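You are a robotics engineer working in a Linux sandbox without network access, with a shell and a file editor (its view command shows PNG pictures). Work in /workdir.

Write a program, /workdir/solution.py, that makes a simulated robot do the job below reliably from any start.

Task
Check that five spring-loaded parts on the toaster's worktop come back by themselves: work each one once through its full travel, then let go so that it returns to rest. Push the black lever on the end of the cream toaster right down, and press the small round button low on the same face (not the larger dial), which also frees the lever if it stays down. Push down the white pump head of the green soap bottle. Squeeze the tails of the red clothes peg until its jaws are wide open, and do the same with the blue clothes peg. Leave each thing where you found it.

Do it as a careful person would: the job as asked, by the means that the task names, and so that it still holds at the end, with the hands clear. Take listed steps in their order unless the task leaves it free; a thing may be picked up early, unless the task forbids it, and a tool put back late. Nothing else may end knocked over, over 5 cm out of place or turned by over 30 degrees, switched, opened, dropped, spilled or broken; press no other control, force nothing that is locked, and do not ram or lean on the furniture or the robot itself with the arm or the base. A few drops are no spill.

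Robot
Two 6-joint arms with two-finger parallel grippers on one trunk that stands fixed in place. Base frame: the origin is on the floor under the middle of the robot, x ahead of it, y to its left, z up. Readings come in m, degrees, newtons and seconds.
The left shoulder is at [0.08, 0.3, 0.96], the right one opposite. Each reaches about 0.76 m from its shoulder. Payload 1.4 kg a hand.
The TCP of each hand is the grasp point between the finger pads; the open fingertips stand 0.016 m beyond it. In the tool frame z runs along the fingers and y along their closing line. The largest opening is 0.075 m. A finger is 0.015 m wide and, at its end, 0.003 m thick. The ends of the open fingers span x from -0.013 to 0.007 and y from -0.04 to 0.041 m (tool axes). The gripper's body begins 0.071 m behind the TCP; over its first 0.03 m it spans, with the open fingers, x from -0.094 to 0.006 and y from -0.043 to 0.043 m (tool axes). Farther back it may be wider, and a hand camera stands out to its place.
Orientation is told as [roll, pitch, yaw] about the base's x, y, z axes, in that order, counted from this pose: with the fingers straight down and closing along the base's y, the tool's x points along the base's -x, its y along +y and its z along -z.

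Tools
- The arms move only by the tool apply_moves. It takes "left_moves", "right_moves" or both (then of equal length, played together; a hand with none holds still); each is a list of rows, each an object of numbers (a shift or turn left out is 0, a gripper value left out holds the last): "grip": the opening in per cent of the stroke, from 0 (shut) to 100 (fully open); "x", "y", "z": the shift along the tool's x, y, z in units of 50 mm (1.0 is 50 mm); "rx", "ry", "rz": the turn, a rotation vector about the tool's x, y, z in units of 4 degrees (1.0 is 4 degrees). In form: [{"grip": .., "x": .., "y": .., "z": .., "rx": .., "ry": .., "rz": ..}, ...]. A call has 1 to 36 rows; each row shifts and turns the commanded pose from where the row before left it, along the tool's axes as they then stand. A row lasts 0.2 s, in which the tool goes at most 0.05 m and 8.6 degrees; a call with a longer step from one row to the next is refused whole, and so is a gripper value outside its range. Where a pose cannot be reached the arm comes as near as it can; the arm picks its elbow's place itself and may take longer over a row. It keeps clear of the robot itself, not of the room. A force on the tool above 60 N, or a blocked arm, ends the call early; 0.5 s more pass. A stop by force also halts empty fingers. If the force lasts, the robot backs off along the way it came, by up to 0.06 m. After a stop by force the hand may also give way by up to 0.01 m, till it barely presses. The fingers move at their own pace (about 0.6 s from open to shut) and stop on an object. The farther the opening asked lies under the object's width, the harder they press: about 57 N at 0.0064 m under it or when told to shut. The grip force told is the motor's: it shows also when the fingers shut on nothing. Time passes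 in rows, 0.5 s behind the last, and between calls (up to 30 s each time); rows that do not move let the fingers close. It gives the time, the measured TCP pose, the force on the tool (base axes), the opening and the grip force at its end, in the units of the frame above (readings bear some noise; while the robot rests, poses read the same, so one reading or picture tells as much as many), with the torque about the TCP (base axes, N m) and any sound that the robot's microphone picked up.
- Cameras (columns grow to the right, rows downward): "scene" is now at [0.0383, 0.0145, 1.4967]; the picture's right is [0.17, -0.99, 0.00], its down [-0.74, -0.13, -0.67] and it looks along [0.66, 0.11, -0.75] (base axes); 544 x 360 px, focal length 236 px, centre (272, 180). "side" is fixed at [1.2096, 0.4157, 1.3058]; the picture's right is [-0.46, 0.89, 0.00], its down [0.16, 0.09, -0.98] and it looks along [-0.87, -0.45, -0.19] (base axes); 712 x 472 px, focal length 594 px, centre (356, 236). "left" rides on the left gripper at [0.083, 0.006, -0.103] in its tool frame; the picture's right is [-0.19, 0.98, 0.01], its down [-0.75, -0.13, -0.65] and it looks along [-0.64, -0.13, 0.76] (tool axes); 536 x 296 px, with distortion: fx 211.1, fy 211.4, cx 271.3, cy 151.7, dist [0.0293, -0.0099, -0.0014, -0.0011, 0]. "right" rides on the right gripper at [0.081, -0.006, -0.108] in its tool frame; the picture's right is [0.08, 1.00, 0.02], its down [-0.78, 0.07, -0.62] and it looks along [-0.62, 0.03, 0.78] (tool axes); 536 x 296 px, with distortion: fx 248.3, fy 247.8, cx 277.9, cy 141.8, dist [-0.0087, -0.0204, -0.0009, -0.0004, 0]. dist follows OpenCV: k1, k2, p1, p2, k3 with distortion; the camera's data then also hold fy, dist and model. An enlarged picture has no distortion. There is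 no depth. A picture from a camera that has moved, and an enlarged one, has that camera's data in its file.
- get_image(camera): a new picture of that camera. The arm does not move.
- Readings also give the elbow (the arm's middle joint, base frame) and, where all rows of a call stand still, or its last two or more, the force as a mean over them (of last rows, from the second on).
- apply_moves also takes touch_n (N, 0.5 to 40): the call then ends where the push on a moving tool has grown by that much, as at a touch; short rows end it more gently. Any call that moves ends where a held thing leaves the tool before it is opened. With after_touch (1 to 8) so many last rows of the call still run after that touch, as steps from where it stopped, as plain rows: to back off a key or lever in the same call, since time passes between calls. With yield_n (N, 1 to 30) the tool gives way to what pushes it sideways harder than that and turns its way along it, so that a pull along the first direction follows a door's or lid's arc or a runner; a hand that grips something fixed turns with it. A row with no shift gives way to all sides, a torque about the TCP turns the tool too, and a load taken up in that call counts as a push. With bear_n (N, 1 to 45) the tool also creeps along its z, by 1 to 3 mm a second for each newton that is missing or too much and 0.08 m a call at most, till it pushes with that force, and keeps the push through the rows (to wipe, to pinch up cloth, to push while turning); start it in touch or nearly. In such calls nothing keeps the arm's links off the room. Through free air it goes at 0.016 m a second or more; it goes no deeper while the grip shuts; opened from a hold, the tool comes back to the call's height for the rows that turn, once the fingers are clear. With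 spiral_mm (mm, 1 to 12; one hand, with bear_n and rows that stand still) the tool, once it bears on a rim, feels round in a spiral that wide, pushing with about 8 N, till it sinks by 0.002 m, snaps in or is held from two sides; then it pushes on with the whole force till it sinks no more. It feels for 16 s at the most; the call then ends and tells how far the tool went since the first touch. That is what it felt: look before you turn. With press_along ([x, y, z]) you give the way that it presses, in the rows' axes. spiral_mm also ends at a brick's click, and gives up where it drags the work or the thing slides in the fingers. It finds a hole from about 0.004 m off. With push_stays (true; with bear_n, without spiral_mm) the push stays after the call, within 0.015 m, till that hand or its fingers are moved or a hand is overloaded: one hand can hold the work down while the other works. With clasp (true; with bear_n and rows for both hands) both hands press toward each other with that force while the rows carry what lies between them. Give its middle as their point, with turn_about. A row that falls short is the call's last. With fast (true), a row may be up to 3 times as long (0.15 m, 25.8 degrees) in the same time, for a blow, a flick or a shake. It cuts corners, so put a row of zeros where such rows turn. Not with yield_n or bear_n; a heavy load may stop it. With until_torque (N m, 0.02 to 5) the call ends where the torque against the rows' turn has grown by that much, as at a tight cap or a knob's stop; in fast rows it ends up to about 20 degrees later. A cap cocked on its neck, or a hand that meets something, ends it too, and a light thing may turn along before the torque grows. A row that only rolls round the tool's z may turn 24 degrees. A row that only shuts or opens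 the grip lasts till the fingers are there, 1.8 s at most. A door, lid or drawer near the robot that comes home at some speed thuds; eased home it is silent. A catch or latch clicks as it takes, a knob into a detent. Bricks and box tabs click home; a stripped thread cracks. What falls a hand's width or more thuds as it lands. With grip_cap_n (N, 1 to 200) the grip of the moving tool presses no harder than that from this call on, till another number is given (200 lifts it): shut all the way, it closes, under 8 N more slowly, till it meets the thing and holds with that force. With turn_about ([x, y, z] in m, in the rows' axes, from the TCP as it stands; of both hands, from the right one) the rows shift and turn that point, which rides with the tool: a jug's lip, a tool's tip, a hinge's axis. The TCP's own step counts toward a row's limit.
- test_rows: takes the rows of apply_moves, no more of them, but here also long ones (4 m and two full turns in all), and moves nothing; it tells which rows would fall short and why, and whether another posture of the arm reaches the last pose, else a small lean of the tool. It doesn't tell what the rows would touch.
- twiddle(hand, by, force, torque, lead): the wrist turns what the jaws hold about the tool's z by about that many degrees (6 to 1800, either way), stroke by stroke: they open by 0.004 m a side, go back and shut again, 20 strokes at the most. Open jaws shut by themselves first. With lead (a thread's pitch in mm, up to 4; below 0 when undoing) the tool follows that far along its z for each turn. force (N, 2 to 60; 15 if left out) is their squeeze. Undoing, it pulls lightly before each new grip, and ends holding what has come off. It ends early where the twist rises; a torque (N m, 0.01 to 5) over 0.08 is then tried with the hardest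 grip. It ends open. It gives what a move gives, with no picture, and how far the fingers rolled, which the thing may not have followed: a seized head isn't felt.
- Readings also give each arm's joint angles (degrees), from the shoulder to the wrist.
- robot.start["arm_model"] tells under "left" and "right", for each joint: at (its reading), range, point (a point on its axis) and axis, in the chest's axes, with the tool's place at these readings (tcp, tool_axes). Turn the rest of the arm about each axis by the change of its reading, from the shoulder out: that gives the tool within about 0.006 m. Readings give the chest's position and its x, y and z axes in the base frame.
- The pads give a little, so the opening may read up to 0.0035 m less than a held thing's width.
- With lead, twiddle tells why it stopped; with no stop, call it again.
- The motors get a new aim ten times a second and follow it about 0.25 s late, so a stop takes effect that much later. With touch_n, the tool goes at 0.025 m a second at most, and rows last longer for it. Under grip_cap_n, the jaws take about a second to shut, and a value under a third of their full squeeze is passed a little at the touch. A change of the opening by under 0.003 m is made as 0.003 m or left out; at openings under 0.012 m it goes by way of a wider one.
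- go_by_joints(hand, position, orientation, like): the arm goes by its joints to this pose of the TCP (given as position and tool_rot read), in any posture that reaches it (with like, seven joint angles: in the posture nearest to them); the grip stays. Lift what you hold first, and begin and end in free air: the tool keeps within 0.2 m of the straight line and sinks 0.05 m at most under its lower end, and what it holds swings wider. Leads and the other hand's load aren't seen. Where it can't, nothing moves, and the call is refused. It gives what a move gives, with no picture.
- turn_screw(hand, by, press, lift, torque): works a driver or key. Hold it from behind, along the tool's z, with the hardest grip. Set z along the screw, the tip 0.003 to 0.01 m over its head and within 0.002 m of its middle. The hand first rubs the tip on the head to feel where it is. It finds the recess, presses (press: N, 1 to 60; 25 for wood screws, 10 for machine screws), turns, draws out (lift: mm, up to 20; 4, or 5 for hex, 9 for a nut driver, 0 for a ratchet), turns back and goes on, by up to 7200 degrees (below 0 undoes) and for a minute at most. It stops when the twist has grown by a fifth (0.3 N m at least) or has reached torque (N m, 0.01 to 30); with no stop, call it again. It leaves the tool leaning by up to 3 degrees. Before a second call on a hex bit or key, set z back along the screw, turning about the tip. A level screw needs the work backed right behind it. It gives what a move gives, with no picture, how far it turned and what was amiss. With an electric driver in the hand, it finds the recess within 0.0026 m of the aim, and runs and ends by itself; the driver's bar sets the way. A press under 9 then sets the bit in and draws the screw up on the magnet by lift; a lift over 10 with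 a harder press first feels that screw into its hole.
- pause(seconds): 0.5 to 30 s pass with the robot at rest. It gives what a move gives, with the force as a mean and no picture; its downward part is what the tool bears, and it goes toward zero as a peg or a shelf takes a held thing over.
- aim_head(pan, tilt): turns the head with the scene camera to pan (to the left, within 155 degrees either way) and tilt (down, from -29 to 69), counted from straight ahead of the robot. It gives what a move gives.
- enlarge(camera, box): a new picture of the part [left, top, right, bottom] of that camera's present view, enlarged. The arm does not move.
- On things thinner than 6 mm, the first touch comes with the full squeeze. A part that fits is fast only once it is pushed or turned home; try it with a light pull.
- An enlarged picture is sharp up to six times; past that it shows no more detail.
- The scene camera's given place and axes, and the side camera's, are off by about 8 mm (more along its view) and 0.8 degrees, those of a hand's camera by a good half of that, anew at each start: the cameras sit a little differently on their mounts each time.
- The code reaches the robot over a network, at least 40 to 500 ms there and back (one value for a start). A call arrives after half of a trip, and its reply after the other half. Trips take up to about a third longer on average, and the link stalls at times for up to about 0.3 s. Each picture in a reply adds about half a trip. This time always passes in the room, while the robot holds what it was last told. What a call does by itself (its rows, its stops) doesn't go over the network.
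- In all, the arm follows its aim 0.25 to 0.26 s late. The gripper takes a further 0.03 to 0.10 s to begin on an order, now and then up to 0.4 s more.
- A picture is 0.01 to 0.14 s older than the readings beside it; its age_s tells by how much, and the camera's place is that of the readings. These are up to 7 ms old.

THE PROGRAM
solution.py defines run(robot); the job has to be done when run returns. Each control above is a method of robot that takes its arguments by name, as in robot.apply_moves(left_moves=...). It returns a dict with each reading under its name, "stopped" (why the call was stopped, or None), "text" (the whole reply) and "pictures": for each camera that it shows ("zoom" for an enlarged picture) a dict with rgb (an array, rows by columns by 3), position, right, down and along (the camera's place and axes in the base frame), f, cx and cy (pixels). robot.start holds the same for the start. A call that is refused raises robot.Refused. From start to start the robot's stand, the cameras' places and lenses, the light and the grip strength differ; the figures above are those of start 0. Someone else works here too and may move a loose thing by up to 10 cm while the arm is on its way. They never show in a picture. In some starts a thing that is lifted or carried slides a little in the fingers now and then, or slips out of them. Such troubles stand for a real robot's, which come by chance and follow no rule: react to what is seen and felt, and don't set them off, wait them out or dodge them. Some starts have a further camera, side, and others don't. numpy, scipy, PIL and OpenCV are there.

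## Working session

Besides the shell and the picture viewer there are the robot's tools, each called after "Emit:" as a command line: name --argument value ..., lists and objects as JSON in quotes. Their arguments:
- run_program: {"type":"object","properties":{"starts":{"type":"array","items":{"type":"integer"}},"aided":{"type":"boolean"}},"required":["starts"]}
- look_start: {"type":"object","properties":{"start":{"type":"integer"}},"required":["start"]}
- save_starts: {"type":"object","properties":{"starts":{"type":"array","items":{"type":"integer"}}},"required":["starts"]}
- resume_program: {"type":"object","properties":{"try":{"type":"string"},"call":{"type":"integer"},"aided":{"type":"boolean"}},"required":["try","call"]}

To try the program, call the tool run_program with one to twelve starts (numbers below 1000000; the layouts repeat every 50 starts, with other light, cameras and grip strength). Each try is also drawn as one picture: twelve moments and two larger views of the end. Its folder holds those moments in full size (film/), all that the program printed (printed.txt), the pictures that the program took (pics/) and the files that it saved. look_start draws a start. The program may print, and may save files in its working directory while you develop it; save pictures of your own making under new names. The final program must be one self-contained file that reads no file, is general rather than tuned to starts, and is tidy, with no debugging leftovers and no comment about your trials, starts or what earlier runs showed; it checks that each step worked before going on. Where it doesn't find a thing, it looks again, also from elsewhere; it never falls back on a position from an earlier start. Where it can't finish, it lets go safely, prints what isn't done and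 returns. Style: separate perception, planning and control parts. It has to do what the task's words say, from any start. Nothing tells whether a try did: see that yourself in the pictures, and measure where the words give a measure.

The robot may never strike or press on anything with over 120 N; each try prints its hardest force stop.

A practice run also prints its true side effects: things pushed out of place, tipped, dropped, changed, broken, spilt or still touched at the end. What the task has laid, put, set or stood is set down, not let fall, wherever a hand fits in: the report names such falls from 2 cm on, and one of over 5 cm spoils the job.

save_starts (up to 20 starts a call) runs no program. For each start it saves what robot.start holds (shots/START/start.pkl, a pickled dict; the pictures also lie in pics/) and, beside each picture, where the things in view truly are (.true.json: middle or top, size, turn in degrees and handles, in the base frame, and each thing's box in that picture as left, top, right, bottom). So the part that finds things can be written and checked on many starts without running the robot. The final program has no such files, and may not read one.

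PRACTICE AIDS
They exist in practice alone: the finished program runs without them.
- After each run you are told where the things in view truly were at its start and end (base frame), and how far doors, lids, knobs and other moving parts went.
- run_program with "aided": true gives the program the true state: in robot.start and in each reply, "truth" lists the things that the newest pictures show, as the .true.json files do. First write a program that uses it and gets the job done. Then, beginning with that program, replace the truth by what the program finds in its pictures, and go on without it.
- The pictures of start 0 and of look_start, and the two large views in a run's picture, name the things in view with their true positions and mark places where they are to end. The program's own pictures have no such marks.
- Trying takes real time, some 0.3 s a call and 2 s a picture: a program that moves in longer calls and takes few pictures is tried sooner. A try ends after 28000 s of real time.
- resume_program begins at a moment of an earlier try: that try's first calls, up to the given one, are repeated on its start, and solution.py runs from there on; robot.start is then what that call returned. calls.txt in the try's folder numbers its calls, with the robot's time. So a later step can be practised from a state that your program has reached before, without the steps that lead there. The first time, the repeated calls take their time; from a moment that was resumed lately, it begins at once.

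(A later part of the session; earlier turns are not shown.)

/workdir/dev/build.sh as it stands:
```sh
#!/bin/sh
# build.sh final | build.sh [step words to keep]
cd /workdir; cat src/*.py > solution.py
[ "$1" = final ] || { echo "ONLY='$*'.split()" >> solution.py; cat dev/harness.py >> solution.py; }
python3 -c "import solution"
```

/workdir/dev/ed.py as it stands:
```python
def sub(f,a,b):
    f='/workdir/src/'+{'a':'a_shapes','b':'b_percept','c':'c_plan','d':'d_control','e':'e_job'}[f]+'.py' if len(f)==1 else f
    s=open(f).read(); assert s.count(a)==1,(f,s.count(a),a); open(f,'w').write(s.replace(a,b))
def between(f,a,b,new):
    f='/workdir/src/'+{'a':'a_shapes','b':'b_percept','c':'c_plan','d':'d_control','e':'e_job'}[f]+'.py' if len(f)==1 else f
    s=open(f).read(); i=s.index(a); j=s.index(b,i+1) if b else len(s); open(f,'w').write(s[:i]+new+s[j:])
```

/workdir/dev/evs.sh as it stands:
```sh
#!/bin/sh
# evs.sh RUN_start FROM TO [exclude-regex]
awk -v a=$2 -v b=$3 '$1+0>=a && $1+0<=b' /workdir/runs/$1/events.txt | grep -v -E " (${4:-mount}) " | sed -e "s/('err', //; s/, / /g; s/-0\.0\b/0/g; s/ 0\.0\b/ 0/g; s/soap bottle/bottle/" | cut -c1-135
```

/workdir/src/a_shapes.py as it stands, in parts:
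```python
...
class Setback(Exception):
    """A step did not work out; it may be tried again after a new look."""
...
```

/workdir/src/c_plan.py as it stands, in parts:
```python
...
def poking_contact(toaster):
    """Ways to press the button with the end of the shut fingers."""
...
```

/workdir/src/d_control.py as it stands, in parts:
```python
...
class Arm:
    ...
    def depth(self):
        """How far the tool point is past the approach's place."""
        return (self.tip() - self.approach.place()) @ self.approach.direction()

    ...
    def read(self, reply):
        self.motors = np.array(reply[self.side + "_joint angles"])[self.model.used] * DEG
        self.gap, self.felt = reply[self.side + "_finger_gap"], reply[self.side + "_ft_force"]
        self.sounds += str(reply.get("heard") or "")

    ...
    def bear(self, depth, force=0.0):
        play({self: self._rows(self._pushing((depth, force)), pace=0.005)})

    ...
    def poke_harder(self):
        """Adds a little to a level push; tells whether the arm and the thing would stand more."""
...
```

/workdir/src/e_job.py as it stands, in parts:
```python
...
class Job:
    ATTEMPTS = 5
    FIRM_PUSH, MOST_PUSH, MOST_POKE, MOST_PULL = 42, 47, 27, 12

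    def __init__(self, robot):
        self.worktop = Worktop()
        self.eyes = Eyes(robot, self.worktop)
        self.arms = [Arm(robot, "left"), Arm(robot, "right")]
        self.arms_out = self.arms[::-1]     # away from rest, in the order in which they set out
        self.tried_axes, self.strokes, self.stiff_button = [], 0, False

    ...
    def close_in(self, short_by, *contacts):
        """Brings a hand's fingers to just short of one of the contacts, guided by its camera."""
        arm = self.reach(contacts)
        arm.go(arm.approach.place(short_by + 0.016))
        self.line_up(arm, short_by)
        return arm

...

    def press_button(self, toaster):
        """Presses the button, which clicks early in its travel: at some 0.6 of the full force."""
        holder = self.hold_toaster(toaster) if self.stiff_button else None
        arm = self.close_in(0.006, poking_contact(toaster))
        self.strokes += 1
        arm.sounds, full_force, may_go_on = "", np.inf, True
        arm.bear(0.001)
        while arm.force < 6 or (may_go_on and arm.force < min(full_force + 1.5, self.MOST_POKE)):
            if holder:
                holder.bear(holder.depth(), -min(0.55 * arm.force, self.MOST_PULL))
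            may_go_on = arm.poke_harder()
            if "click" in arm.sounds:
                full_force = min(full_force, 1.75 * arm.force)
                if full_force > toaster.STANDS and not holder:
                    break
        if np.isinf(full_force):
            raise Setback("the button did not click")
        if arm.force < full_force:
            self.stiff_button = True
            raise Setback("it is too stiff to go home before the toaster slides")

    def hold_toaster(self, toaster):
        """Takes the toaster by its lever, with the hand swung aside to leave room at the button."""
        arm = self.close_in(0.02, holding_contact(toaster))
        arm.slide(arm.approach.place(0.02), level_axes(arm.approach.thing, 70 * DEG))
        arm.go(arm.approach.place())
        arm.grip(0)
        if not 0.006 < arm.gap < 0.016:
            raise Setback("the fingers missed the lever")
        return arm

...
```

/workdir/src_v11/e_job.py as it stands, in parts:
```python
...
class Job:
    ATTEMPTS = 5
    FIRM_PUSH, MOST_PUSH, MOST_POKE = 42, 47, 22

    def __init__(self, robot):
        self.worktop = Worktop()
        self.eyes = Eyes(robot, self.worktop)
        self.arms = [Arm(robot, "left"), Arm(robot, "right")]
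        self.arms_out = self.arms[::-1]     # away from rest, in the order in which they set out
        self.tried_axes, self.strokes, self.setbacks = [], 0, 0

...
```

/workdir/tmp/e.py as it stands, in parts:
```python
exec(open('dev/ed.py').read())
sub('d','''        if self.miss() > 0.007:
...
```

Emit:
run_program --starts '[1,7,31,21,94]' --aided true

```text
start 1: the program ran to its end; ended at 156 s after 85 calls; force stops 0; side effects: none; picture: runs/081_start1/film.png
truly, at the start (base frame, m): toaster lever middle [0.713, -0.237, 1.033], slid to -0.0 (shut 0.0, open 0.076); washing-up liquid pump head middle [0.627, 0.12, 1.071], slid to -0.0 (shut 0.0, open 0.016); seventh clothes peg jaw middle [0.584, 0.077, 0.912], turned to -0.0 degrees (shut 0.0, open 16.0); ninth clothes peg jaw middle [0.492, -0.099, 0.912], turned to -0.0 degrees (shut 0.0, open 16.0); clothes peg middle [0.501, -0.095, 0.912], turned 32.0 degrees; toaster browning dial middle [0.621, -0.17, 0.945], turned to 100.0 degrees (shut 0.0, open 250.0); clothes peg middle [0.594, 0.078, 0.912], turned 11.0 degrees; washing-up liquid pump middle [0.642, 0.131, 0.974], turned -53.0 degrees; toaster middle [0.732, -0.261, 1.002], turned -141.0 degrees
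truly, at the end (base frame, m): toaster lever middle [0.713, -0.237, 1.033], slid to -0.0 (shut 0.0, open 0.076); toaster cancel button middle [0.67, -0.136, 0.945], slid to -0.0 (shut 0.0, open 0.002); washing-up liquid pump head middle [0.627, 0.12, 1.071], slid to -0.0 (shut 0.0, open 0.016); seventh clothes peg jaw middle [0.584, 0.077, 0.912], turned to -0.0 degrees (shut 0.0, open 16.0); ninth clothes peg jaw middle [0.492, -0.099, 0.912], turned to -0.0 degrees (shut 0.0, open 16.0); clothes peg middle [0.501, -0.095, 0.912], turned 32.0 degrees; toaster browning dial middle [0.621, -0.17, 0.945], turned to 100.0 degrees (shut 0.0, open 250.0); washing-up liquid pump middle [0.642, 0.131, 0.974], turned -53.0 degrees; clothes peg middle [0.594, 0.078, 0.912], turned 11.0 degrees; toaster middle [0.732, -0.261, 1.002], turned -141.0 degrees
truly, parts that move: toaster lever slides from 0 (shut) to 76 (open) mm: -0 at the start, -0 to 3.6 on the way, -0 at the end; washing-up liquid pump head slides from 0 (shut) to 16 (open) mm: -0 at the start, -0 to -0 on the way, -0 at the end; seventh clothes peg jaw turns from 0 (shut) to 16 (open) degrees: -0 at the start, -0 to -0 on the way, -0 at the end; ninth clothes peg jaw turns from 0 (shut) to 16 (open) degrees: -0 at the start, -0 to -0 on the way, -0 at the end; toaster browning dial turns from 0 (shut) to 250 (open) degrees: 100 at the start, 100 to 100 on the way, 100 at the end; toaster cancel button slides from 0 (shut) to 2 (open) mm: -0 at the start, -0 to -0 on the way, -0 at the end; kettle switch turns from 0 (shut) to 14 (open) degrees: 0 at the start, 0 to 0 on the way, 0 at the end

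start 7: the program ran to its end; ended at 141 s after 85 calls; force stops 0; side effects: none; picture: runs/081_start7/film.png
truly, at the start (base frame, m): toaster lever middle [0.634, -0.26, 1.032], slid to -0.0 (shut 0.0, open 0.076); toaster cancel button middle [0.583, -0.163, 0.944], slid to -0.0 (shut 0.0, open 0.002); washing-up liquid pump head middle [0.607, 0.064, 1.07], slid to -0.0 (shut 0.0, open 0.016); seventh clothes peg jaw middle [0.515, 0.046, 0.911], turned to -0.0 degrees (shut 0.0, open 16.0); ninth clothes peg jaw middle [0.434, -0.177, 0.911], turned to -0.0 degrees (shut 0.0, open 16.0); clothes peg middle [0.436, -0.168, 0.911], turned 83.0 degrees; toaster browning dial middle [0.537, -0.201, 0.944], turned to 100.0 degrees (shut 0.0, open 250.0); clothes peg middle [0.521, 0.053, 0.911], turned 52.0 degrees; washing-up liquid pump middle [0.625, 0.068, 0.973], turned -77.0 degrees; toaster middle [0.655, -0.283, 1.001], turned -136.0 degrees; saucepan middle [0.698, 0.252, 0.954], turned 174.0 degrees; saucepan lid middle [0.781, 0.244, 1.021], turned 174.0 degrees
truly, at the end (base frame, m): toaster lever middle [0.633, -0.262, 1.032], slid to -0.0 (shut 0.0, open 0.076); toaster cancel button middle [0.584, -0.164, 0.944], slid to -0.0 (shut 0.0, open 0.002); washing-up liquid pump head middle [0.607, 0.064, 1.07], slid to -0.0 (shut 0.0, open 0.016); seventh clothes peg jaw middle [0.515, 0.046, 0.911], turned to -0.0 degrees (shut 0.0, open 16.0); ninth clothes peg jaw middle [0.434, -0.177, 0.911], turned to -0.0 degrees (shut 0.0, open 16.0); clothes peg middle [0.436, -0.168, 0.911], turned 83.0 degrees; toaster browning dial middle [0.537, -0.202, 0.944], turned to 100.0 degrees (shut 0.0, open 250.0); toaster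 middle [0.654, -0.285, 1.001], turned -137.0 degrees; clothes peg middle [0.521, 0.053, 0.911], turned 52.0 degrees; hood isolator switch middle [0.676, -0.508, 1.202], turned to 0.0 degrees (shut 0.0, open 50.0); fridge isolator switch middle [0.705, -0.481, 1.202], turned to 0.0 degrees (shut 0.0, open 50.0); washing-up liquid pump middle [0.625, 0.068, 0.973], turned -77.0 degrees; oven isolator switch middle [0.734, -0.453, 1.202], turned to 0.0 degrees (shut 0.0, open 50.0); dishwasher isolator switch middle [0.763, -0.426, 1.202], turned to 0.0 degrees (shut 0.0, open 50.0); saucepan middle [0.698, 0.252, 0.954], turned 174.0 degrees
truly, parts that move: toaster lever slides from 0 (shut) to 76 (open) mm: -0 at the start, -0 to 3.6 on the way, -0 at the end; toaster cancel button slides from 0 (shut) to 2 (open) mm: -0 at the start, -0 to 2 on the way, -0 at the end; washing-up liquid pump head slides from 0 (shut) to 16 (open) mm: -0 at the start, -0 to -0 on the way, -0 at the end; seventh clothes peg jaw turns from 0 (shut) to 16 (open) degrees: -0 at the start, -0 to -0 on the way, -0 at the end; ninth clothes peg jaw turns from 0 (shut) to 16 (open) degrees: -0 at the start, -0 to -0 on the way, -0 at the end; toaster browning dial turns from 0 (shut) to 250 (open) degrees: 100 at the start, 100 to 100 on the way, 100 at the end; hood isolator switch turns from 0 (shut) to 50 (open) degrees: 0 at the start, 0 to 0 on the way, 0 at the end; fridge isolator switch turns from 0 (shut) to 50 (open) degrees: 0 at the start, 0 to 0 on the way, 0 at the end

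start 31: the program ran to its end; ended at 138 s after 80 calls; force stops 0; side effects: none; picture: runs/081_start31/film.png
truly, at the start (base frame, m): toaster lever middle [0.654, -0.116, 1.033], slid to -0.0 (shut 0.0, open 0.076); toaster cancel button middle [0.59, -0.028, 0.944], slid to -0.0 (shut 0.0, open 0.002); washing-up liquid pump head middle [0.499, 0.215, 1.07], slid to -0.0 (shut 0.0, open 0.016); seventh clothes peg jaw middle [0.452, 0.115, 0.912], turned to -0.0 degrees (shut 0.0, open 16.0); ninth clothes peg jaw middle [0.442, -0.002, 0.912], turned to -0.0 degrees (shut 0.0, open 16.0); washing-up liquid pump middle [0.503, 0.233, 0.974], turned -12.0 degrees; clothes peg middle [0.462, 0.116, 0.912], turned 11.0 degrees; toaster browning dial middle [0.55, -0.073, 0.944], turned to 100.0 degrees (shut 0.0, open 250.0); clothes peg middle [0.443, 0.008, 0.912], turned 88.0 degrees; toaster middle [0.679, -0.136, 1.001], turned -128.0 degrees; baking cupboard right door middle [0.394, 0.114, 0.505], turned to 0.0 degrees (shut 0.0, open 100.0)
truly, at the end (base frame, m): toaster lever middle [0.649, -0.136, 1.033], slid to -0.0 (shut 0.0, open 0.076); toaster cancel button middle [0.591, -0.042, 0.944], slid to -0.0 (shut 0.0, open 0.002); washing-up liquid pump head middle [0.499, 0.215, 1.07], slid to -0.0 (shut 0.0, open 0.016); seventh clothes peg jaw middle [0.452, 0.115, 0.912], turned to -0.0 degrees (shut 0.0, open 16.0); ninth clothes peg jaw middle [0.442, -0.002, 0.912], turned to -0.0 degrees (shut 0.0, open 16.0); washing-up liquid pump middle [0.503, 0.233, 0.974], turned -12.0 degrees; clothes peg middle [0.462, 0.116, 0.912], turned 11.0 degrees; toaster browning dial middle [0.548, -0.084, 0.944], turned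 to 100.0 degrees (shut 0.0, open 250.0); clothes peg middle [0.443, 0.008, 0.912], turned 88.0 degrees; toaster middle [0.672, -0.157, 1.001], turned -132.0 degrees; hood isolator switch middle [0.733, -0.356, 1.202], turned to 0.0 degrees (shut 0.0, open 50.0); fridge isolator switch middle [0.758, -0.324, 1.202], turned to 0.0 degrees (shut 0.0, open 50.0); saucepan middle [0.741, 0.327, 0.955], turned -124.0 degrees; saucepan lid middle [0.787, 0.396, 1.022], turned -124.0 degrees
truly, parts that move: toaster lever slides from 0 (shut) to 76 (open) mm: -0 at the start, -0 to -0 on the way, -0 at the end; toaster cancel button slides from 0 (shut) to 2 (open) mm: -0 at the start, -0 to 2 on the way, -0 at the end; washing-up liquid pump head slides from 0 (shut) to 16 (open) mm: -0 at the start, -0 to -0 on the way, -0 at the end; seventh clothes peg jaw turns from 0 (shut) to 16 (open) degrees: -0 at the start, -0 to -0 on the way, -0 at the end; ninth clothes peg jaw turns from 0 (shut) to 16 (open) degrees: -0 at the start, -0 to -0 on the way, -0 at the end; toaster browning dial turns from 0 (shut) to 250 (open) degrees: 100 at the start, 100 to 100 on the way, 100 at the end; baking cupboard right door turns from 0 (shut) to 100 (open) degrees: 0 at the start, 0 to 0 on the way, 0 at the end; hood isolator switch turns from 0 (shut) to 50 (open) degrees: 0 at the start, 0 to 0 on the way, 0 at the end

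start 21: the program ran to its end; ended at 113 s after 72 calls; force stops 0; side effects: none; picture: runs/081_start21/film.png
truly, at the start (base frame, m): toaster lever middle [0.654, -0.197, 1.027], slid to -0.0 (shut 0.0, open 0.076); toaster cancel button middle [0.608, -0.097, 0.939], slid to -0.0 (shut 0.0, open 0.002); washing-up liquid pump head middle [0.644, 0.136, 1.065], slid to -0.0 (shut 0.0, open 0.016); seventh clothes peg jaw middle [0.514, 0.057, 0.906], turned to -0.0 degrees (shut 0.0, open 16.0); ninth clothes peg jaw middle [0.496, -0.011, 0.906], turned to -0.0 degrees (shut 0.0, open 16.0); toaster browning dial middle [0.56, -0.133, 0.939], turned to 100.0 degrees (shut 0.0, open 250.0); clothes peg middle [0.519, 0.065, 0.906], turned 65.0 degrees; toaster middle [0.674, -0.22, 0.996], turned -139.0 degrees; clothes peg middle [0.5, -0.003, 0.906], turned 66.0 degrees; washing-up liquid pump middle [0.662, 0.133, 0.969], turned -100.0 degrees; baking cupboard right door middle [0.444, 0.081, 0.5], turned to 0.0 degrees (shut 0.0, open 100.0)
truly, at the end (base frame, m): toaster lever middle [0.654, -0.197, 1.027], slid to -0.0 (shut 0.0, open 0.076); toaster cancel button middle [0.608, -0.097, 0.939], slid to -0.0 (shut 0.0, open 0.002); washing-up liquid pump head middle [0.644, 0.136, 1.065], slid to -0.0 (shut 0.0, open 0.016); seventh clothes peg jaw middle [0.514, 0.057, 0.906], turned to -0.0 degrees (shut 0.0, open 16.0); ninth clothes peg jaw middle [0.496, -0.011, 0.906], turned to -0.0 degrees (shut 0.0, open 16.0); toaster browning dial middle [0.56, -0.133, 0.939], turned to 100.0 degrees (shut 0.0, open 250.0); toaster middle [0.674, -0.22, 0.996], turned -139.0 degrees; clothes peg middle [0.519, 0.065, 0.906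], turned 65.0 degrees; hood isolator switch middle [0.684, -0.447, 1.197], turned to 0.0 degrees (shut 0.0, open 50.0); washing-up liquid pump middle [0.662, 0.133, 0.969], turned -100.0 degrees; fridge isolator switch middle [0.714, -0.421, 1.197], turned to 0.0 degrees (shut 0.0, open 50.0); clothes peg middle [0.5, -0.003, 0.906], turned 66.0 degrees; oven isolator switch middle [0.745, -0.394, 1.197], turned to 0.0 degrees (shut 0.0, open 50.0); dishwasher isolator switch middle [0.775, -0.368, 1.197], turned to 0.0 degrees (shut 0.0, open 50.0)
truly, parts that move: toaster lever slides from 0 (shut) to 76 (open) mm: -0 at the start, -0 to -0 on the way, -0 at the end; toaster cancel button slides from 0 (shut) to 2 (open) mm: -0 at the start, -0 to 2 on the way, -0 at the end; washing-up liquid pump head slides from 0 (shut) to 16 (open) mm: -0 at the start, -0 to -0 on the way, -0 at the end; seventh clothes peg jaw turns from 0 (shut) to 16 (open) degrees: -0 at the start, -0 to -0 on the way, -0 at the end; ninth clothes peg jaw turns from 0 (shut) to 16 (open) degrees: -0 at the start, -0 to -0 on the way, -0 at the end; toaster browning dial turns from 0 (shut) to 250 (open) degrees: 100 at the start, 100 to 100 on the way, 100 at the end; baking cupboard right door turns from 0 (shut) to 100 (open) degrees: 0 at the start, 0 to 0 on the way, 0 at the end; hood isolator switch turns from 0 (shut) to 50 (open) degrees: 0 at the start, 0 to 0 on the way, 0 at the end

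start 94: the program ran to its end; ended at 131 s after 76 calls; force stops 0; side effects: none; picture: runs/081_start94/film.png
truly, at the start (base frame, m): toaster lever middle [0.671, -0.162, 1.038], slid to -0.0 (shut 0.0, open 0.076); washing-up liquid pump head middle [0.569, 0.191, 1.076], slid to -0.0 (shut 0.0, open 0.016); seventh clothes peg jaw middle [0.586, 0.089, 0.917], turned to -0.0 degrees (shut 0.0, open 16.0); ninth clothes peg jaw middle [0.43, -0.079, 0.917], turned to -0.0 degrees (shut 0.0, open 16.0); washing-up liquid pump middle [0.576, 0.208, 0.979], turned -25.0 degrees; clothes peg middle [0.439, -0.08, 0.917], turned 0.0 degrees; toaster browning dial middle [0.569, -0.113, 0.95], turned to 100.0 degrees (shut 0.0, open 250.0); clothes peg middle [0.588, 0.098, 0.917], turned 89.0 degrees; toaster middle [0.695, -0.182, 1.007], turned -131.0 degrees; baking cupboard right door middle [0.422, 0.081, 0.511], turned to 0.0 degrees (shut 0.0, open 100.0)
truly, at the end (base frame, m): toaster lever middle [0.667, -0.173, 1.038], slid to -0.0 (shut 0.0, open 0.076); toaster cancel button middle [0.61, -0.079, 0.95], slid to -0.0 (shut 0.0, open 0.002); washing-up liquid pump head middle [0.569, 0.191, 1.076], slid to -0.0 (shut 0.0, open 0.016); seventh clothes peg jaw middle [0.586, 0.089, 0.917], turned to -0.0 degrees (shut 0.0, open 16.0); ninth clothes peg jaw middle [0.43, -0.079, 0.917], turned to -0.0 degrees (shut 0.0, open 16.0); washing-up liquid pump middle [0.576, 0.208, 0.979], turned -25.0 degrees; clothes peg middle [0.439, -0.08, 0.917], turned 0.0 degrees; toaster browning dial middle [0.566, -0.12, 0.95], turned to 100.0 degrees (shut 0.0, open 250.0); clothes peg middle [0.588, 0.098, 0.917], turned 89.0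 degrees; toaster middle [0.69, -0.194, 1.007], turned -133.0 degrees; hood isolator switch middle [0.739, -0.405, 1.208], turned to 0.0 degrees (shut 0.0, open 50.0); fridge isolator switch middle [0.765, -0.374, 1.208], turned to 0.0 degrees (shut 0.0, open 50.0)
truly, parts that move: toaster lever slides from 0 (shut) to 76 (open) mm: -0 at the start, -0 to -0 on the way, -0 at the end; washing-up liquid pump head slides from 0 (shut) to 16 (open) mm: -0 at the start, -0 to -0 on the way, -0 at the end; seventh clothes peg jaw turns from 0 (shut) to 16 (open) degrees: -0 at the start, -0 to -0 on the way, -0 at the end; ninth clothes peg jaw turns from 0 (shut) to 16 (open) degrees: -0 at the start, -0 to -0 on the way, -0 at the end; toaster browning dial turns from 0 (shut) to 250 (open) degrees: 100 at the start, 100 to 100 on the way, 100 at the end; baking cupboard right door turns from 0 (shut) to 100 (open) degrees: 0 at the start, 0 to 0 on the way, 0 at the end; hood isolator switch turns from 0 (shut) to 50 (open) degrees: 0 at the start, 0 to 0 on the way, 0 at the end; fridge isolator switch turns from 0 (shut) to 50 (open) degrees: 0 at the start, 0 to 0 on the way, 0 at the end
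```

```bash
cd /workdir && for s in 1 7 31 21 94; do echo; grep -E "plan|PRINT|STOP.*row|DID|Traceback|END" runs/081_start$s/events.txt | cut -c1-150 | tail -n +3; grep " bear -\?[0-9]" runs/081_start$s/events.txt | tail -3 | cut -c1-130; done
```

```text
 34 plan toaster 9.9 [-30, 70, -90] tipover -70 askew -19
 37 DID press_button toaster [('l', 0.0, 0.0, [-100.3, -6.5, 22.3]), ('r', 0.0, 0.0107, [-0.0, 0.5, -1.5])] [0.0027, -0.0, -0.0, -0.0, -0.0]
 37 PRINT toaster button: the toaster is not where it was seen
 50 plan toaster 10.5 [-43, 90, -90] tipover -90 askew 0
 50 plan toaster 1.9 [-39, 90, -90] tipover -90 askew 0
 61 plan toaster 11.8 [-30, 70, -75] tipover -65 askew -24
 76 DID press_button toaster [('l', 0.0, 0.0, [-5.8, -2.2, -6.6]), ('r', 0.0, 0.0104, [-0.3, 1.3, 3.4])] [-0.0, -0.0, -0.0, -0.0, -0.0]
 76 PRINT toaster button: the fingers do not line up with the toaster
 85 PRINT Not done: toaster button
 85 END t 156.2 cpu 15 moved [('toas', 0, 0), ('soap', 0, 0), ('red ', 0, 0), ('blue', 0, 0)]

 30 plan toaster 10.8 [-40, 65, -75] tipover -61 askew -26
 72 DID press_button toaster [('l', 25.5, 0.0, [5.1, -2.1, 1.9]), ('r', -12.0, 0.0106, [-3.1, 2.9, 2.6])] [-0.0, 0.002, -0.0, -0.0, -0.0]
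 85 PRINT All five parts came back.
 85 END t 138.7 cpu 9 moved [('toas', 0, -1), ('soap', 0, 0), ('red ', 0, 0), ('blue', 0, 0)]
 70 bear 24.0 rel [4.6, -1.3, 1.3] F [-15.6, 16.8, 1.5] [-0.0, 0.002, -0.0, -0.0, -0.0] [2, 1, 0, -1]
 71 bear -12.0 rel [-3.1, 2.9, 2.6] F [17.0, -5.7, 0.6] [-0.0, 0.002, -0.0, -0.0, -0.0] [2, 1, 0, -1]
 72 bear 25.5 rel [5.1, -2.1, 1.9] F [-22.8, 22.1, 0.9] [-0.0, 0.002, -0.0, -0.0, -0.0] [1, 0, 0, -1]

 28 plan toaster 8.7 [-30, 60, -60] tipover -49 askew -31
 70 DID press_button toaster [('l', 25.5, 0.0, [19.8, 6.8, 24.8]), ('r', -12.0, 0.0106, [-6.5, 3.0, 5.3])] [-0.0, -0.0, -0.0, -0.0, -0.0]
 70 PRINT toaster button: the fingers slipped on the toaster
 80 PRINT Not done: toaster button
 80 END t 137.5 cpu 8 moved [('toas', 13, -4), ('soap', 0, 0), ('red ', 0, 0), ('blue', 0, 0)]
 68 bear 24.0 rel [5.4, 4.6, 5.5] F [-21.7, 16.3, -0.2] [-0.0, 0.002, -0.0, -0.0, -0.0] [0, -1, 0, -1]
 69 bear -12.0 rel [-6.5, 3.0, 5.3] F [20.7, -2.4, 0.6] [-0.0, 0.002, -0.0, -0.0, -0.0] [0, -1, 0, -1]
 70 bear 25.5 rel [19.8, 6.8, 24.8] F [-18.9, 16.3, 0.1] [-0.0, -0.0, -0.0, -0.0, -0.0] [2, -11, 0, -4]

 26 plan toaster 7.3 [-40, 65, -60] tipover -52 askew -26
 62 DID press_button toaster [('l', 21.0, 0.0, [2.6, 1.4, 1.3]), ('r', -10.7, 0.0106, [-6.2, 2.4, 5.4])] [-0.0, 0.002, -0.0, -0.0, -0.0]
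 62 PRINT toaster button: it is too stiff to go home before the toaster slides
 72 PRINT Not done: toaster button
 72 END t 113.0 cpu 7 moved [('toas', 0, 0), ('soap', 0, 0), ('red ', 0, 0), ('blue', 0, 0)]
 60 bear 19.5 rel [2.6, 1.4, 1.3] F [-14.6, 15.3, 0.5] [-0.0, 0.002, -0.0, -0.0, -0.0] [0, 0, 0, 0]
 61 bear -10.7 rel [-6.2, 2.4, 5.4] F [12.7, -7.0, -1.9] [-0.0, 0.002, -0.0, -0.0, -0.0] [0, 0, 0, 0]
 62 bear 21.0 rel [2.6, 1.4, 1.3] F [-14.4, 15.7, 0.8] [-0.0, 0.002, -0.0, -0.0, -0.0] [0, 0, 0, 0]

 26 plan toaster 8.7 [-40, 70, -75] tipover -65 askew -19
 66 DID press_button toaster [('l', 24.0, 0.0, [12.5, 3.7, 18.3]), ('r', -12.0, 0.0106, [-5.6, 3.0, 3.2])] [-0.0, -0.0, -0.0, -0.0, -0.0]
 66 PRINT toaster button: the fingers slipped on the toaster
 76 PRINT Not done: toaster button
 76 END t 130.5 cpu 7 moved [('toas', 8, -2), ('soap', 0, 0), ('red ', 0, 0), ('blue', 0, 0)]
 64 bear 22.5 rel [3.9, 2.6, 2.5] F [-20.8, 16.7, -0.5] [-0.0, 0.002, -0.0, -0.0, -0.0] [1, -1, 0, -1]
 65 bear -12.0 rel [-5.6, 3.0, 3.2] F [19.8, -4.1, -0.9] [-0.0, 0.002, -0.0, -0.0, -0.0] [1, -2, 0, -1]
 66 bear 24.0 rel [12.5, 3.7, 18.3] F [-17.7, 14.7, 0.3] [-0.0, -0.0, -0.0, -0.0, -0.0] [0, -6, 0, -2]
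```

```bash
cd /workdir; sh dev/evs.sh 081_start1 0 76 "head|grip" | sed -n '1,200p' | grep -E "mount|look|go |PRINT" | tail -42
```

```text
  4 mount left [0.92 0.93 0.93] [ 0.0878  0.0038 -0.1041]
  8 mount right [0.98 1.0 1.0] [ 0.0845 -0.0072 -0.1089]
 18 look toaster [0.96] [6.1 1.3 0.9 -1.1 0 0]) off [-0.2 0.1 0 -2.6 -0.7 0.5] rel [-71.8 -24.8 21.6] trav 0
 19 go right miss [1.9 -1.1 0.1] rel [-34.0 0.9 0.1]
 20 look toaster [0.94] [7.7 0.8 1.0 -1.2 0 0]) off [-0.1 0.1 0 -2.5 -0.9 0.7] rel [-36.2 0.5 -0.4] trav 0
 21 go right miss [0.3 0.4 3.3] rel [-20.2 0.5 3.3]
 22 look toaster [0.92] [8.2 1.0 0.9 -1.3 0 0]) off [-0.1 0.1 0 -2.6 -0.9 0.7] rel [-20.5 0.1 3.6] trav 0
 23 go right miss [-0.3 1.7 2.9] rel [-21.7 0.9 4.0]
 24 look toaster [0.93] [7.9 1.5 0.9 -1.3 0 0]) off [-0.2 0.1 0 -2.6 -0.9 0.6] rel [-20.8 0.6 4.1] trav 0
 25 go right miss [-0.2 0.4 2.7] rel [-20.7 0.3 4.0]
 26 look toaster [0.92] [7.8 1.5 1.0 -1.3 0 0]) off [-0.2 0.1 0 -2.6 -0.9 0.7] rel [-20.7 0.6 3.9] trav 0
 27 go right miss [0.0 0.5 1.9] rel [-20.7 0.6 3.9]
 28 look toaster [0.94] [7.7 1.5 0.9 -1.3 0 0]) off [-0.2 0.1 0 -2.6 -1.0 0.8] rel [-20.7 0.6 3.9] trav 0
 29 go right miss [-0.1 0.4 1.3] rel [-20.7 0.5 3.2]
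 30 look toaster [0.93] [7.7 1.5 0.8 -1.3 0 0]) off [-0.2 0.1 0 -2.6 -1.0 0.8] rel [-20.7 0.6 3.6] trav 0
 33 go right miss [-0.7 0.9 -5.2] rel [-1.2 0 -5.2]
 37 look toaster [0.7] [8.2 -5.0 -3.3 -0.5 0 -2.7]) off [0.0 0 0 0 0 0] rel [-100.3 -6.5 22.3] trav 0
 37 PRINT toaster button: the toaster is not where it was seen
 40 mount left [] [ 0.0878  0.0038 -0.1041]
 42 go right miss [1.6 2.7 -2.0] rel [-23.2 3.4 -1.8]
 45 mount right [] [ 0.0845 -0.0072 -0.1089]
 53 look toaster [0.98] [6.1 1.8 -0.1 -0.8 0 0]) off [-0.4 0.2 0 -3.1 -1.0 0] rel [-56.9 -7.6 38.7] trav 0
 54 go right miss [-0.6 0 -2.2] rel [-36.4 -0.4 -2.2]
 55 look toaster [1.0] [7.8 0.8 0.4 -0.9 0 0]) off [-0.3 0.2 0 -3.3 -1.1 0.1] rel [-39.2 -0.6 -2.7] trav 0
 56 go right miss [0.3 0.8 1.8] rel [-20.5 0.7 1.8]
 57 look toaster [0.98] [8.4 1.1 0.8 -0.9 0 0]) off [-0.3 0.2 0 -3.5 -1.0 -0.2] rel [-20.7 -0.2 1.8] trav 0
 60 go right miss [0.3 1.2 -2.0] rel [-0.8 0.9 -2.0]
 64 look toaster [0.83] [9.1 -8.2 -5.2 0.6 0 0]) off [0.1 -0.5 -0.3 -0.9 -2.4 -1.8] rel [-83.0 6.5 38.8] trav 0
 65 go left miss [-1.0 1.1 -1.2] rel [-23.5 -0.1 -1.2]
 66 look toaster [0.87] [12.8 -8.0 -1.2 0.1 0 0]) off [0.2 -0.1 -0.1 -2.4 -1.6 -1.4] rel [-24.1 -0.3 -5.0] trav 0
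 67 go left miss [-0.9 -0.9 -0.6] rel [-5.9 -1.3 -0.6]
 68 look toaster [0.93] [9.9 -5.4 0.6 0 0 0]) off [0.1 0.2 -0.1 -2.9 -1.2 -1.2] rel [-1.5 0.9 -4.6] trav 0
 69 go left miss [0.1 -0.8 -9.7] rel [-4.0 -0.1 -11.1]
 70 look toaster [0.94] [11.0 -4.6 0.9 -0.1 0 0]) off [0.2 0.2 -0.1 -3.0 -1.2 -1.3] rel [-3.7 -2.4 -11.4] trav 0
 71 go left miss [-0.2 -0.5 -4.9] rel [-5.0 -1.2 -8.3]
 72 look toaster [0.93] [11.5 -4.3 1.0 -0.1 0 0]) off [0.3 0.2 -0.1 -3.1 -1.3 -1.3] rel [-5.0 -2.5 -8.5] trav 0
 73 go left miss [-0.6 -0.4 -4.9] rel [-5.6 -2.0 -9.1]
 74 look toaster [0.92] [11.8 -4.6 0.7 -0.1 0 0]) off [0.3 0.2 -0.1 -3.0 -1.3 -1.3] rel [-5.9 -2.2 -7.8] trav 0
 75 go left miss [-0.6 -0.8 -0.9] rel [-5.7 -2.1 -4.8]
 76 look toaster [0.92] [11.7 -4.5 1.0 -0.1 0 0]) off [0.3 0.2 0 -3.0 -1.4 -1.3] rel [-5.8 -2.2 -6.6] trav 0
 76 PRINT toaster button: the fingers do not line up with the toaster
```

```bash
cd /workdir && python3 - <<'E'
exec(open('dev/ed.py').read())
between('e','    def press_button','    def hold_toaster','''    def press_button(self, toaster):
        """Presses the button, which clicks early in its travel: at some 0.6 of the full force."""
        holder = self.hold_toaster(toaster) if self.stiff_button else None
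        arm = self.close_in(0.006, poking_contact(toaster))
        self.strokes += 1
        arm.sounds, click, may_go_on = "", np.inf, True
        arm.bear(0.001)
        while arm.force < 6 or (may_go_on and arm.force < min(1.75 * click + 1.5, self.MOST_POKE)):
            if holder:
                holder.bear(holder.depth(), -0.55 * arm.force)
            may_go_on = arm.poke_harder()
            if "click" in arm.sounds:
                click = min(click, arm.force)
                if not holder and 1.75 * click > toaster.STANDS:
                    break
        if click > arm.force:
            raise Setback("the button did not click")
        if arm.force < 1.65 * click:
            self.stiff_button = True
            raise Setback("it is stiff and not yet home; the toaster has to be held")

''')
sub('e','FIRM_PUSH, MOST_PUSH, MOST_POKE, MOST_PULL = 42, 47, 27, 12','FIRM_PUSH, MOST_PUSH, MOST_POKE = 42, 47, 22')
E
diff -r src_v11 src; sh dev/build.sh
```

```text
diff -r src_v11/a_shapes.py src/a_shapes.py
30,31c30,31
< class DeadEnd(Setback):
<     """A step went as far as it can; another try would go no farther."""
---
> class PushLimit(Setback):
>     """A pushing arm's aim can go no farther; the push stays as hard as it got."""
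142a143
>     STANDS = 15     # the level push that it takes without sliding
150c151
<     LEVER_TOP = np.array([-0.016, 0, 0.163])
---
>     LEVER_TOP, LEVER_MIDDLE = np.array([(-0.016, 0, 0.163), (-0.017, 0, 0.158)])
diff -r src_v11/c_plan.py src/c_plan.py
210a211,222
> def level_axes(thing, aside):
>     """Tool axes for level fingers, one above the other, at an angle to a thing's x."""
>     return hand_axes(thing.state[YAW] + aside, 90 * DEG, -90 * DEG)
> 
> 
> def holding_contact(toaster):
>     """Ways to bring the fingers over and under the lever, with the toaster's face in view."""
>     aside = np.arange(8, 33, 4) * DEG
>     return Contact(toaster, toaster.LEVER_MIDDLE, X_AXIS, 0.0, 0.035, level_axes(toaster, aside),
>                    np.tile(PAD_MIDDLE, (len(aside), 1)), -aside)
> 
> 
diff -r src_v11/d_control.py src/d_control.py
19a20,21
>         if trouble == "out of reach" and len(arms) == 1 and arms[0].force:
>             raise PushLimit("the arm can push no harder")
208c210
<         """Adds a little to a level push; tells whether the thing still stands fast."""
---
>         """Adds a little to a level push; tells whether the arm and the thing would stand more."""
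210c212,215
<         self.bear(before + 0.001, self.force + 1.5)
---
>         try:
>             self.bear(before + 0.001, self.force + 1.5)
>         except PushLimit:
>             return False
230a236,237
>         if self.force < 0:
>             self.bear(self.depth())
diff -r src_v11/e_job.py src/e_job.py
12c12
<         self.tried_axes, self.strokes, self.setbacks = [], 0, 0
---
>         self.tried_axes, self.strokes, self.stiff_button = [], 0, False
28,29c28,29
<         self.tried_axes, self.strokes, self.setbacks, worked = [], 0, 0, False
<         while not worked and self.setbacks < self.ATTEMPTS and self.strokes < thing.MOST_STROKES:
---
>         self.tried_axes, self.strokes, setbacks, worked = [], 0, 0, False
>         while not worked and setbacks < self.ATTEMPTS and self.strokes < thing.MOST_STROKES:
37c37
<                 self.setbacks += self.ATTEMPTS if isinstance(setback, DeadEnd) else 1
---
>                 setbacks += 1
47a48,49
>         if all(arm.force for arm in self.arms):
>             play({arm: arm.up_stroke() for arm in self.arms})
136,139c138,139
<             if arm.approach.thing.state[TRAVEL] > bottle.STROKE - 0.002:
<                 return      # it was seen right down before the push was cut short
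<             raise
<         play({hand: hand.up_stroke() for hand in hands})
---
>             if arm.approach.thing.state[TRAVEL] < bottle.STROKE - 0.002:
>                 raise       # the push was cut short before the head was seen right down
152a153
>         holder = self.hold_toaster(toaster) if self.stiff_button else None
155c156
<         arm.sounds, click, stands_fast = "", np.inf, True
---
>         arm.sounds, click, may_go_on = "", np.inf, True
157,158c158,161
<         while arm.force < 6 or (stands_fast and arm.force < min(1.75 * click + 1.5, self.MOST_POKE)):
<             stands_fast = arm.poke_harder()
---
>         while arm.force < 6 or (may_go_on and arm.force < min(1.75 * click + 1.5, self.MOST_POKE)):
>             if holder:
>                 holder.bear(holder.depth(), -0.55 * arm.force)
>             may_go_on = arm.poke_harder()
160a164,165
>                 if not holder and 1.75 * click > toaster.STANDS:
>                     break
163,164c168,180
<         if arm.force < 1.5 * click:
<             raise DeadEnd("it clicked, but is too stiff to go home before the toaster slides")
---
>         if arm.force < 1.65 * click:
>             self.stiff_button = True
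>             raise Setback("it is stiff and not yet home; the toaster has to be held")
> 
>     def hold_toaster(self, toaster):
>         """Takes the toaster by its lever, with the hand swung aside to leave room at the button."""
>         arm = self.close_in(0.02, holding_contact(toaster))
>         arm.slide(arm.approach.place(0.02), level_axes(arm.approach.thing, 70 * DEG))
>         arm.go(arm.approach.place())
>         arm.grip(0)
>         if not 0.006 < arm.gap < 0.016:
>             raise Setback("the fingers missed the lever")
>         return arm
```

Emit:
run_program --starts '[536427,34,3,12]' --aided true

```text
start 536427: the program ran to its end; ended at 394 s after 234 calls; force stops 0; side effects: none; picture: runs/082_start536427/film.png
truly, at the start (base frame, m): toaster lever middle [0.649, -0.265, 1.04], slid to -0.0 (shut 0.0, open 0.076); washing-up liquid pump head middle [0.543, 0.09, 1.077], slid to -0.0 (shut 0.0, open 0.016); seventh clothes peg jaw middle [0.573, -0.03, 0.918], turned to -0.0 degrees (shut 0.0, open 16.0); ninth clothes peg jaw middle [0.489, -0.082, 0.918], turned to -0.0 degrees (shut 0.0, open 16.0); toaster browning dial middle [0.553, -0.206, 0.951], turned to 100.0 degrees (shut 0.0, open 250.0); washing-up liquid pump middle [0.56, 0.096, 0.981], turned -68.0 degrees; clothes peg middle [0.493, -0.074, 0.918], turned 71.0 degrees; clothes peg middle [0.577, -0.021, 0.918], turned 72.0 degrees; toaster middle [0.67, -0.288, 1.008], turned -137.0 degrees; saucepan middle [0.8, 0.169, 0.962], turned -93.0 degrees; saucepan lid middle [0.805, 0.252, 1.029], turned -93.0 degrees
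truly, at the end (base frame, m): toaster lever middle [0.649, -0.267, 1.04], slid to -0.0 (shut 0.0, open 0.076); toaster cancel button middle [0.599, -0.168, 0.951], slid to -0.0 (shut 0.0, open 0.002); washing-up liquid pump head middle [0.543, 0.09, 1.077], slid to -0.0 (shut 0.0, open 0.016); seventh clothes peg jaw middle [0.574, -0.034, 0.918], turned to -0.0 degrees (shut 0.0, open 16.0); ninth clothes peg jaw middle [0.487, -0.087, 0.918], turned to -0.0 degrees (shut 0.0, open 16.0); toaster browning dial middle [0.553, -0.206, 0.951], turned to 100.0 degrees (shut 0.0, open 250.0); washing-up liquid pump middle [0.56, 0.096, 0.981], turned -68.0 degrees; toaster middle [0.67, -0.289, 1.008], turned -137.0 degrees; clothes peg middle [0.491, -0.078, 0.919], turned 70.0 degrees; hood isolator switch middle [0.689, -0.514, 1.209], turned to 0.0 degrees (shut 0.0, open 50.0); fridge isolator switch middle [0.719, -0.487, 1.209], turned to 0.0 degrees (shut 0.0, open 50.0); clothes peg middle [0.577, -0.025, 0.919], turned 74.0 degrees; oven isolator switch middle [0.748, -0.459, 1.209], turned to 0.0 degrees (shut 0.0, open 50.0)
truly, parts that move: toaster lever slides from 0 (shut) to 76 (open) mm: -0 at the start, -0 to 76 on the way, -0 at the end; washing-up liquid pump head slides from 0 (shut) to 16 (open) mm: -0 at the start, -0 to 16 on the way, -0 at the end; seventh clothes peg jaw turns from 0 (shut) to 16 (open) degrees: -0 at the start, -0 to 16 on the way, -0 at the end; ninth clothes peg jaw turns from 0 (shut) to 16 (open) degrees: -0 at the start, -0 to 16 on the way, -0 at the end; toaster browning dial turns from 0 (shut) to 250 (open) degrees: 100 at the start, 100 to 100 on the way, 100 at the end; hood isolator switch turns from 0 (shut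) to 50 (open) degrees: 0 at the start, 0 to 0 on the way, 0 at the end; fridge isolator switch turns from 0 (shut) to 50 (open) degrees: 0 at the start, 0 to 0 on the way, 0 at the end; oven isolator switch turns from 0 (shut) to 50 (open) degrees: 0 at the start, 0 to 0 on the way, 0 at the end

start 34: the program ran to its end; ended at 443 s after 302 calls; force stops 0; side effects: none; picture: runs/082_start34/film.png
truly, at the start (base frame, m): toaster lever middle [0.658, -0.193, 1.028], slid to -0.0 (shut 0.0, open 0.076); toaster cancel button middle [0.601, -0.099, 0.94], slid to -0.0 (shut 0.0, open 0.002); washing-up liquid pump head middle [0.572, 0.196, 1.066], slid to -0.0 (shut 0.0, open 0.016); seventh clothes peg jaw middle [0.572, 0.014, 0.907], turned to -0.0 degrees (shut 0.0, open 16.0); ninth clothes peg jaw middle [0.437, -0.099, 0.907], turned to -0.0 degrees (shut 0.0, open 16.0); clothes peg middle [0.442, -0.091, 0.907], turned 67.0 degrees; washing-up liquid pump middle [0.589, 0.202, 0.97], turned -71.0 degrees; toaster browning dial middle [0.557, -0.14, 0.94], turned to 100.0 degrees (shut 0.0, open 250.0); toaster middle [0.68, -0.214, 0.997], turned -133.0 degrees; clothes peg middle [0.581, 0.019, 0.907], turned 34.0 degrees; saucepan middle [0.757, 0.253, 0.951], turned -100.0 degrees; saucepan lid middle [0.773, 0.335, 1.017], turned -100.0 degrees
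truly, at the end (base frame, m): toaster lever middle [0.657, -0.194, 1.028], slid to -0.0 (shut 0.0, open 0.076); toaster cancel button middle [0.601, -0.1, 0.94], slid to -0.0 (shut 0.0, open 0.002); washing-up liquid pump head middle [0.572, 0.196, 1.066], slid to -0.0 (shut 0.0, open 0.016); seventh clothes peg jaw middle [0.57, 0.011, 0.907], turned to -0.0 degrees (shut 0.0, open 16.0); ninth clothes peg jaw middle [0.436, -0.099, 0.907], turned to -0.0 degrees (shut 0.0, open 16.0); washing-up liquid pump middle [0.589, 0.202, 0.97], turned -70.0 degrees; clothes peg middle [0.441, -0.091, 0.907], turned 68.0 degrees; toaster browning dial middle [0.557, -0.141, 0.94], turned to 100.0 degrees (shut 0.0, open 250.0); toaster middle [0.68, -0.216, 0.997], turned -134.0 degrees; hood isolator switch middle [0.715, -0.438, 1.198], turned to 0.0 degrees (shut 0.0, open 50.0); fridge isolator switch middle [0.742, -0.409, 1.198], turned to 0.0 degrees (shut 0.0, open 50.0); clothes peg middle [0.578, 0.015, 0.907], turned 34.0 degrees; saucepan lid middle [0.773, 0.335, 1.017], turned -100.0 degrees; oven isolator switch middle [0.769, -0.38, 1.198], turned to 0.0 degrees (shut 0.0, open 50.0); saucepan middle [0.757, 0.253, 0.951], turned -100.0 degrees
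truly, parts that move: toaster lever slides from 0 (shut) to 76 (open) mm: -0 at the start, -0 to 75.9 on the way, -0 at the end; toaster cancel button slides from 0 (shut) to 2 (open) mm: -0 at the start, -0 to 1.9 on the way, -0 at the end; washing-up liquid pump head slides from 0 (shut) to 16 (open) mm: -0 at the start, -0 to 16 on the way, -0 at the end; seventh clothes peg jaw turns from 0 (shut) to 16 (open) degrees: -0 at the start, -0 to 16 on the way, -0 at the end; ninth clothes peg jaw turns from 0 (shut) to 16 (open) degrees: -0 at the start, -0 to 16 on the way, -0 at the end; toaster browning dial turns from 0 (shut) to 250 (open) degrees: 100 at the start, 100 to 100 on the way, 100 at the end; hood isolator switch turns from 0 (shut) to 50 (open) degrees: 0 at the start, 0 to 0 on the way, 0 at the end; fridge isolator switch turns from 0 (shut) to 50 (open) degrees: 0 at the start, 0 to 0 on the way, 0 at the end

start 3: the program ran to its end; ended at 368 s after 243 calls; force stops 0; side effects: none; picture: runs/082_start3/film.png
truly, at the start (base frame, m): toaster lever middle [0.611, -0.262, 1.041], slid to -0.0 (shut 0.0, open 0.076); washing-up liquid pump head middle [0.533, 0.039, 1.079], slid to -0.0 (shut 0.0, open 0.016); seventh clothes peg jaw middle [0.447, 0.02, 0.92], turned to -0.0 degrees (shut 0.0, open 16.0); ninth clothes peg jaw middle [0.431, -0.15, 0.92], turned to -0.0 degrees (shut 0.0, open 16.0); toaster browning dial middle [0.517, -0.198, 0.953], turned to 100.0 degrees (shut 0.0, open 250.0); clothes peg middle [0.436, -0.143, 0.92], turned 60.0 degrees; clothes peg middle [0.455, 0.017, 0.92], turned -11.0 degrees; toaster middle [0.631, -0.286, 1.01], turned -140.0 degrees; washing-up liquid pump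 middle [0.549, 0.048, 0.982], turned -61.0 degrees; saucepan middle [0.758, 0.255, 0.964], turned -158.0 degrees; hood isolator switch middle [0.64, -0.512, 1.211], turned to 0.0 degrees (shut 0.0, open 50.0); fridge isolator switch middle [0.671, -0.486, 1.211], turned to 0.0 degrees (shut 0.0, open 50.0)
truly, at the end (base frame, m): toaster lever middle [0.608, -0.262, 1.041], slid to -0.0 (shut 0.0, open 0.076); toaster cancel button middle [0.563, -0.162, 0.953], slid to -0.0 (shut 0.0, open 0.002); washing-up liquid pump head middle [0.533, 0.039, 1.079], slid to -0.0 (shut 0.0, open 0.016); seventh clothes peg jaw middle [0.443, 0.022, 0.92], turned to -0.0 degrees (shut 0.0, open 16.0); ninth clothes peg jaw middle [0.425, -0.155, 0.92], turned to -0.0 degrees (shut 0.0, open 16.0); toaster browning dial middle [0.515, -0.198, 0.953], turned to 100.0 degrees (shut 0.0, open 250.0); clothes peg middle [0.43, -0.148, 0.92], turned 59.0 degrees; toaster middle [0.628, -0.286, 1.01], turned -140.0 degrees; hood isolator switch middle [0.64, -0.512, 1.211], turned to 0.0 degrees (shut 0.0, open 50.0); washing-up liquid pump middle [0.549, 0.048, 0.982], turned -61.0 degrees; clothes peg middle [0.452, 0.02, 0.92], turned -10.0 degrees; fridge isolator switch middle [0.671, -0.486, 1.211], turned to 0.0 degrees (shut 0.0, open 50.0); oven isolator switch middle [0.701, -0.46, 1.211], turned to 0.0 degrees (shut 0.0, open 50.0); dishwasher isolator switch middle [0.732, -0.434, 1.211], turned to 0.0 degrees (shut 0.0, open 50.0)
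truly, parts that move: toaster lever slides from 0 (shut) to 76 (open) mm: -0 at the start, -0 to 76 on the way, -0 at the end; washing-up liquid pump head slides from 0 (shut) to 16 (open) mm: -0 at the start, -0 to 16 on the way, -0 at the end; seventh clothes peg jaw turns from 0 (shut) to 16 (open) degrees: -0 at the start, -0 to 16 on the way, -0 at the end; ninth clothes peg jaw turns from 0 (shut) to 16 (open) degrees: -0 at the start, -0 to 16 on the way, -0 at the end; toaster browning dial turns from 0 (shut) to 250 (open) degrees: 100 at the start, 100 to 100 on the way, 100 at the end; hood isolator switch turns from 0 (shut) to 50 (open) degrees: 0 at the start, 0 to 0 on the way, 0 at the end; fridge isolator switch turns from 0 (shut) to 50 (open) degrees: 0 at the start, 0 to 0 on the way, 0 at the end; oven isolator switch turns from 0 (shut) to 50 (open) degrees: 0 at the start, 0 to 0 on the way, 0 at the end

start 12: the program ran to its end; ended at 367 s after 230 calls; force stops 0; side effects: none; picture: runs/082_start12/film.png
truly, at the start (base frame, m): toaster lever middle [0.658, -0.139, 1.045], slid to -0.0 (shut 0.0, open 0.076); washing-up liquid pump head middle [0.578, 0.164, 1.083], slid to -0.0 (shut 0.0, open 0.016); seventh clothes peg jaw middle [0.476, 0.11, 0.924], turned to -0.0 degrees (shut 0.0, open 16.0); ninth clothes peg jaw middle [0.426, -0.059, 0.924], turned to -0.0 degrees (shut 0.0, open 16.0); clothes peg middle [0.484, 0.112, 0.924], turned 18.0 degrees; washing-up liquid pump middle [0.592, 0.174, 0.986], turned -55.0 degrees; clothes peg middle [0.424, -0.051, 0.924], turned 106.0 degrees; toaster browning dial middle [0.556, -0.09, 0.957], turned to 100.0 degrees (shut 0.0, open 250.0); toaster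 middle [0.682, -0.16, 1.014], turned -131.0 degrees; saucepan middle [0.756, 0.319, 0.968], turned -106.0 degrees; saucepan lid middle [0.779, 0.399, 1.034], turned -106.0 degrees; baking cupboard right door middle [0.411, 0.106, 0.518], turned to 0.0 degrees (shut 0.0, open 100.0)
truly, at the end (base frame, m): toaster lever middle [0.658, -0.139, 1.045], slid to -0.0 (shut 0.0, open 0.076); toaster cancel button middle [0.599, -0.047, 0.957], slid to -0.0 (shut 0.0, open 0.002); washing-up liquid pump head middle [0.578, 0.164, 1.083], slid to -0.0 (shut 0.0, open 0.016); seventh clothes peg jaw middle [0.475, 0.109, 0.924], turned to -0.0 degrees (shut 0.0, open 16.0); ninth clothes peg jaw middle [0.426, -0.061, 0.924], turned to -0.0 degrees (shut 0.0, open 16.0); clothes peg middle [0.483, 0.111, 0.924], turned 17.0 degrees; washing-up liquid pump middle [0.593, 0.174, 0.986], turned -54.0 degrees; clothes peg middle [0.425, -0.053, 0.924], turned 107.0 degrees; toaster browning dial middle [0.556, -0.09, 0.957], turned to 100.0 degrees (shut 0.0, open 250.0); toaster middle [0.682, -0.16, 1.014], turned -131.0 degrees; saucepan lid middle [0.779, 0.399, 1.034], turned -106.0 degrees; saucepan middle [0.756, 0.319, 0.968], turned -106.0 degrees
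truly, parts that move: toaster lever slides from 0 (shut) to 76 (open) mm: -0 at the start, -0 to 76 on the way, -0 at the end; washing-up liquid pump head slides from 0 (shut) to 16 (open) mm: -0 at the start, -0 to 16 on the way, -0 at the end; seventh clothes peg jaw turns from 0 (shut) to 16 (open) degrees: -0 at the start, -0 to 16 on the way, -0 at the end; ninth clothes peg jaw turns from 0 (shut) to 16 (open) degrees: -0 at the start, -0 to 16 on the way, -0 at the end; toaster browning dial turns from 0 (shut) to 250 (open) degrees: 100 at the start, 100 to 100 on the way, 100 at the end; baking cupboard right door turns from 0 (shut) to 100 (open) degrees: 0 at the start, 0 to 0 on the way, 0 at the end; fridge isolator switch turns from 0 (shut) to 50 (open) degrees: 0 at the start, 0 to 0 on the way, 0 at the end; toaster cancel button slides from 0 (shut) to 2 (open) mm: -0 at the start, -0 to 2 on the way, -0 at the end
```

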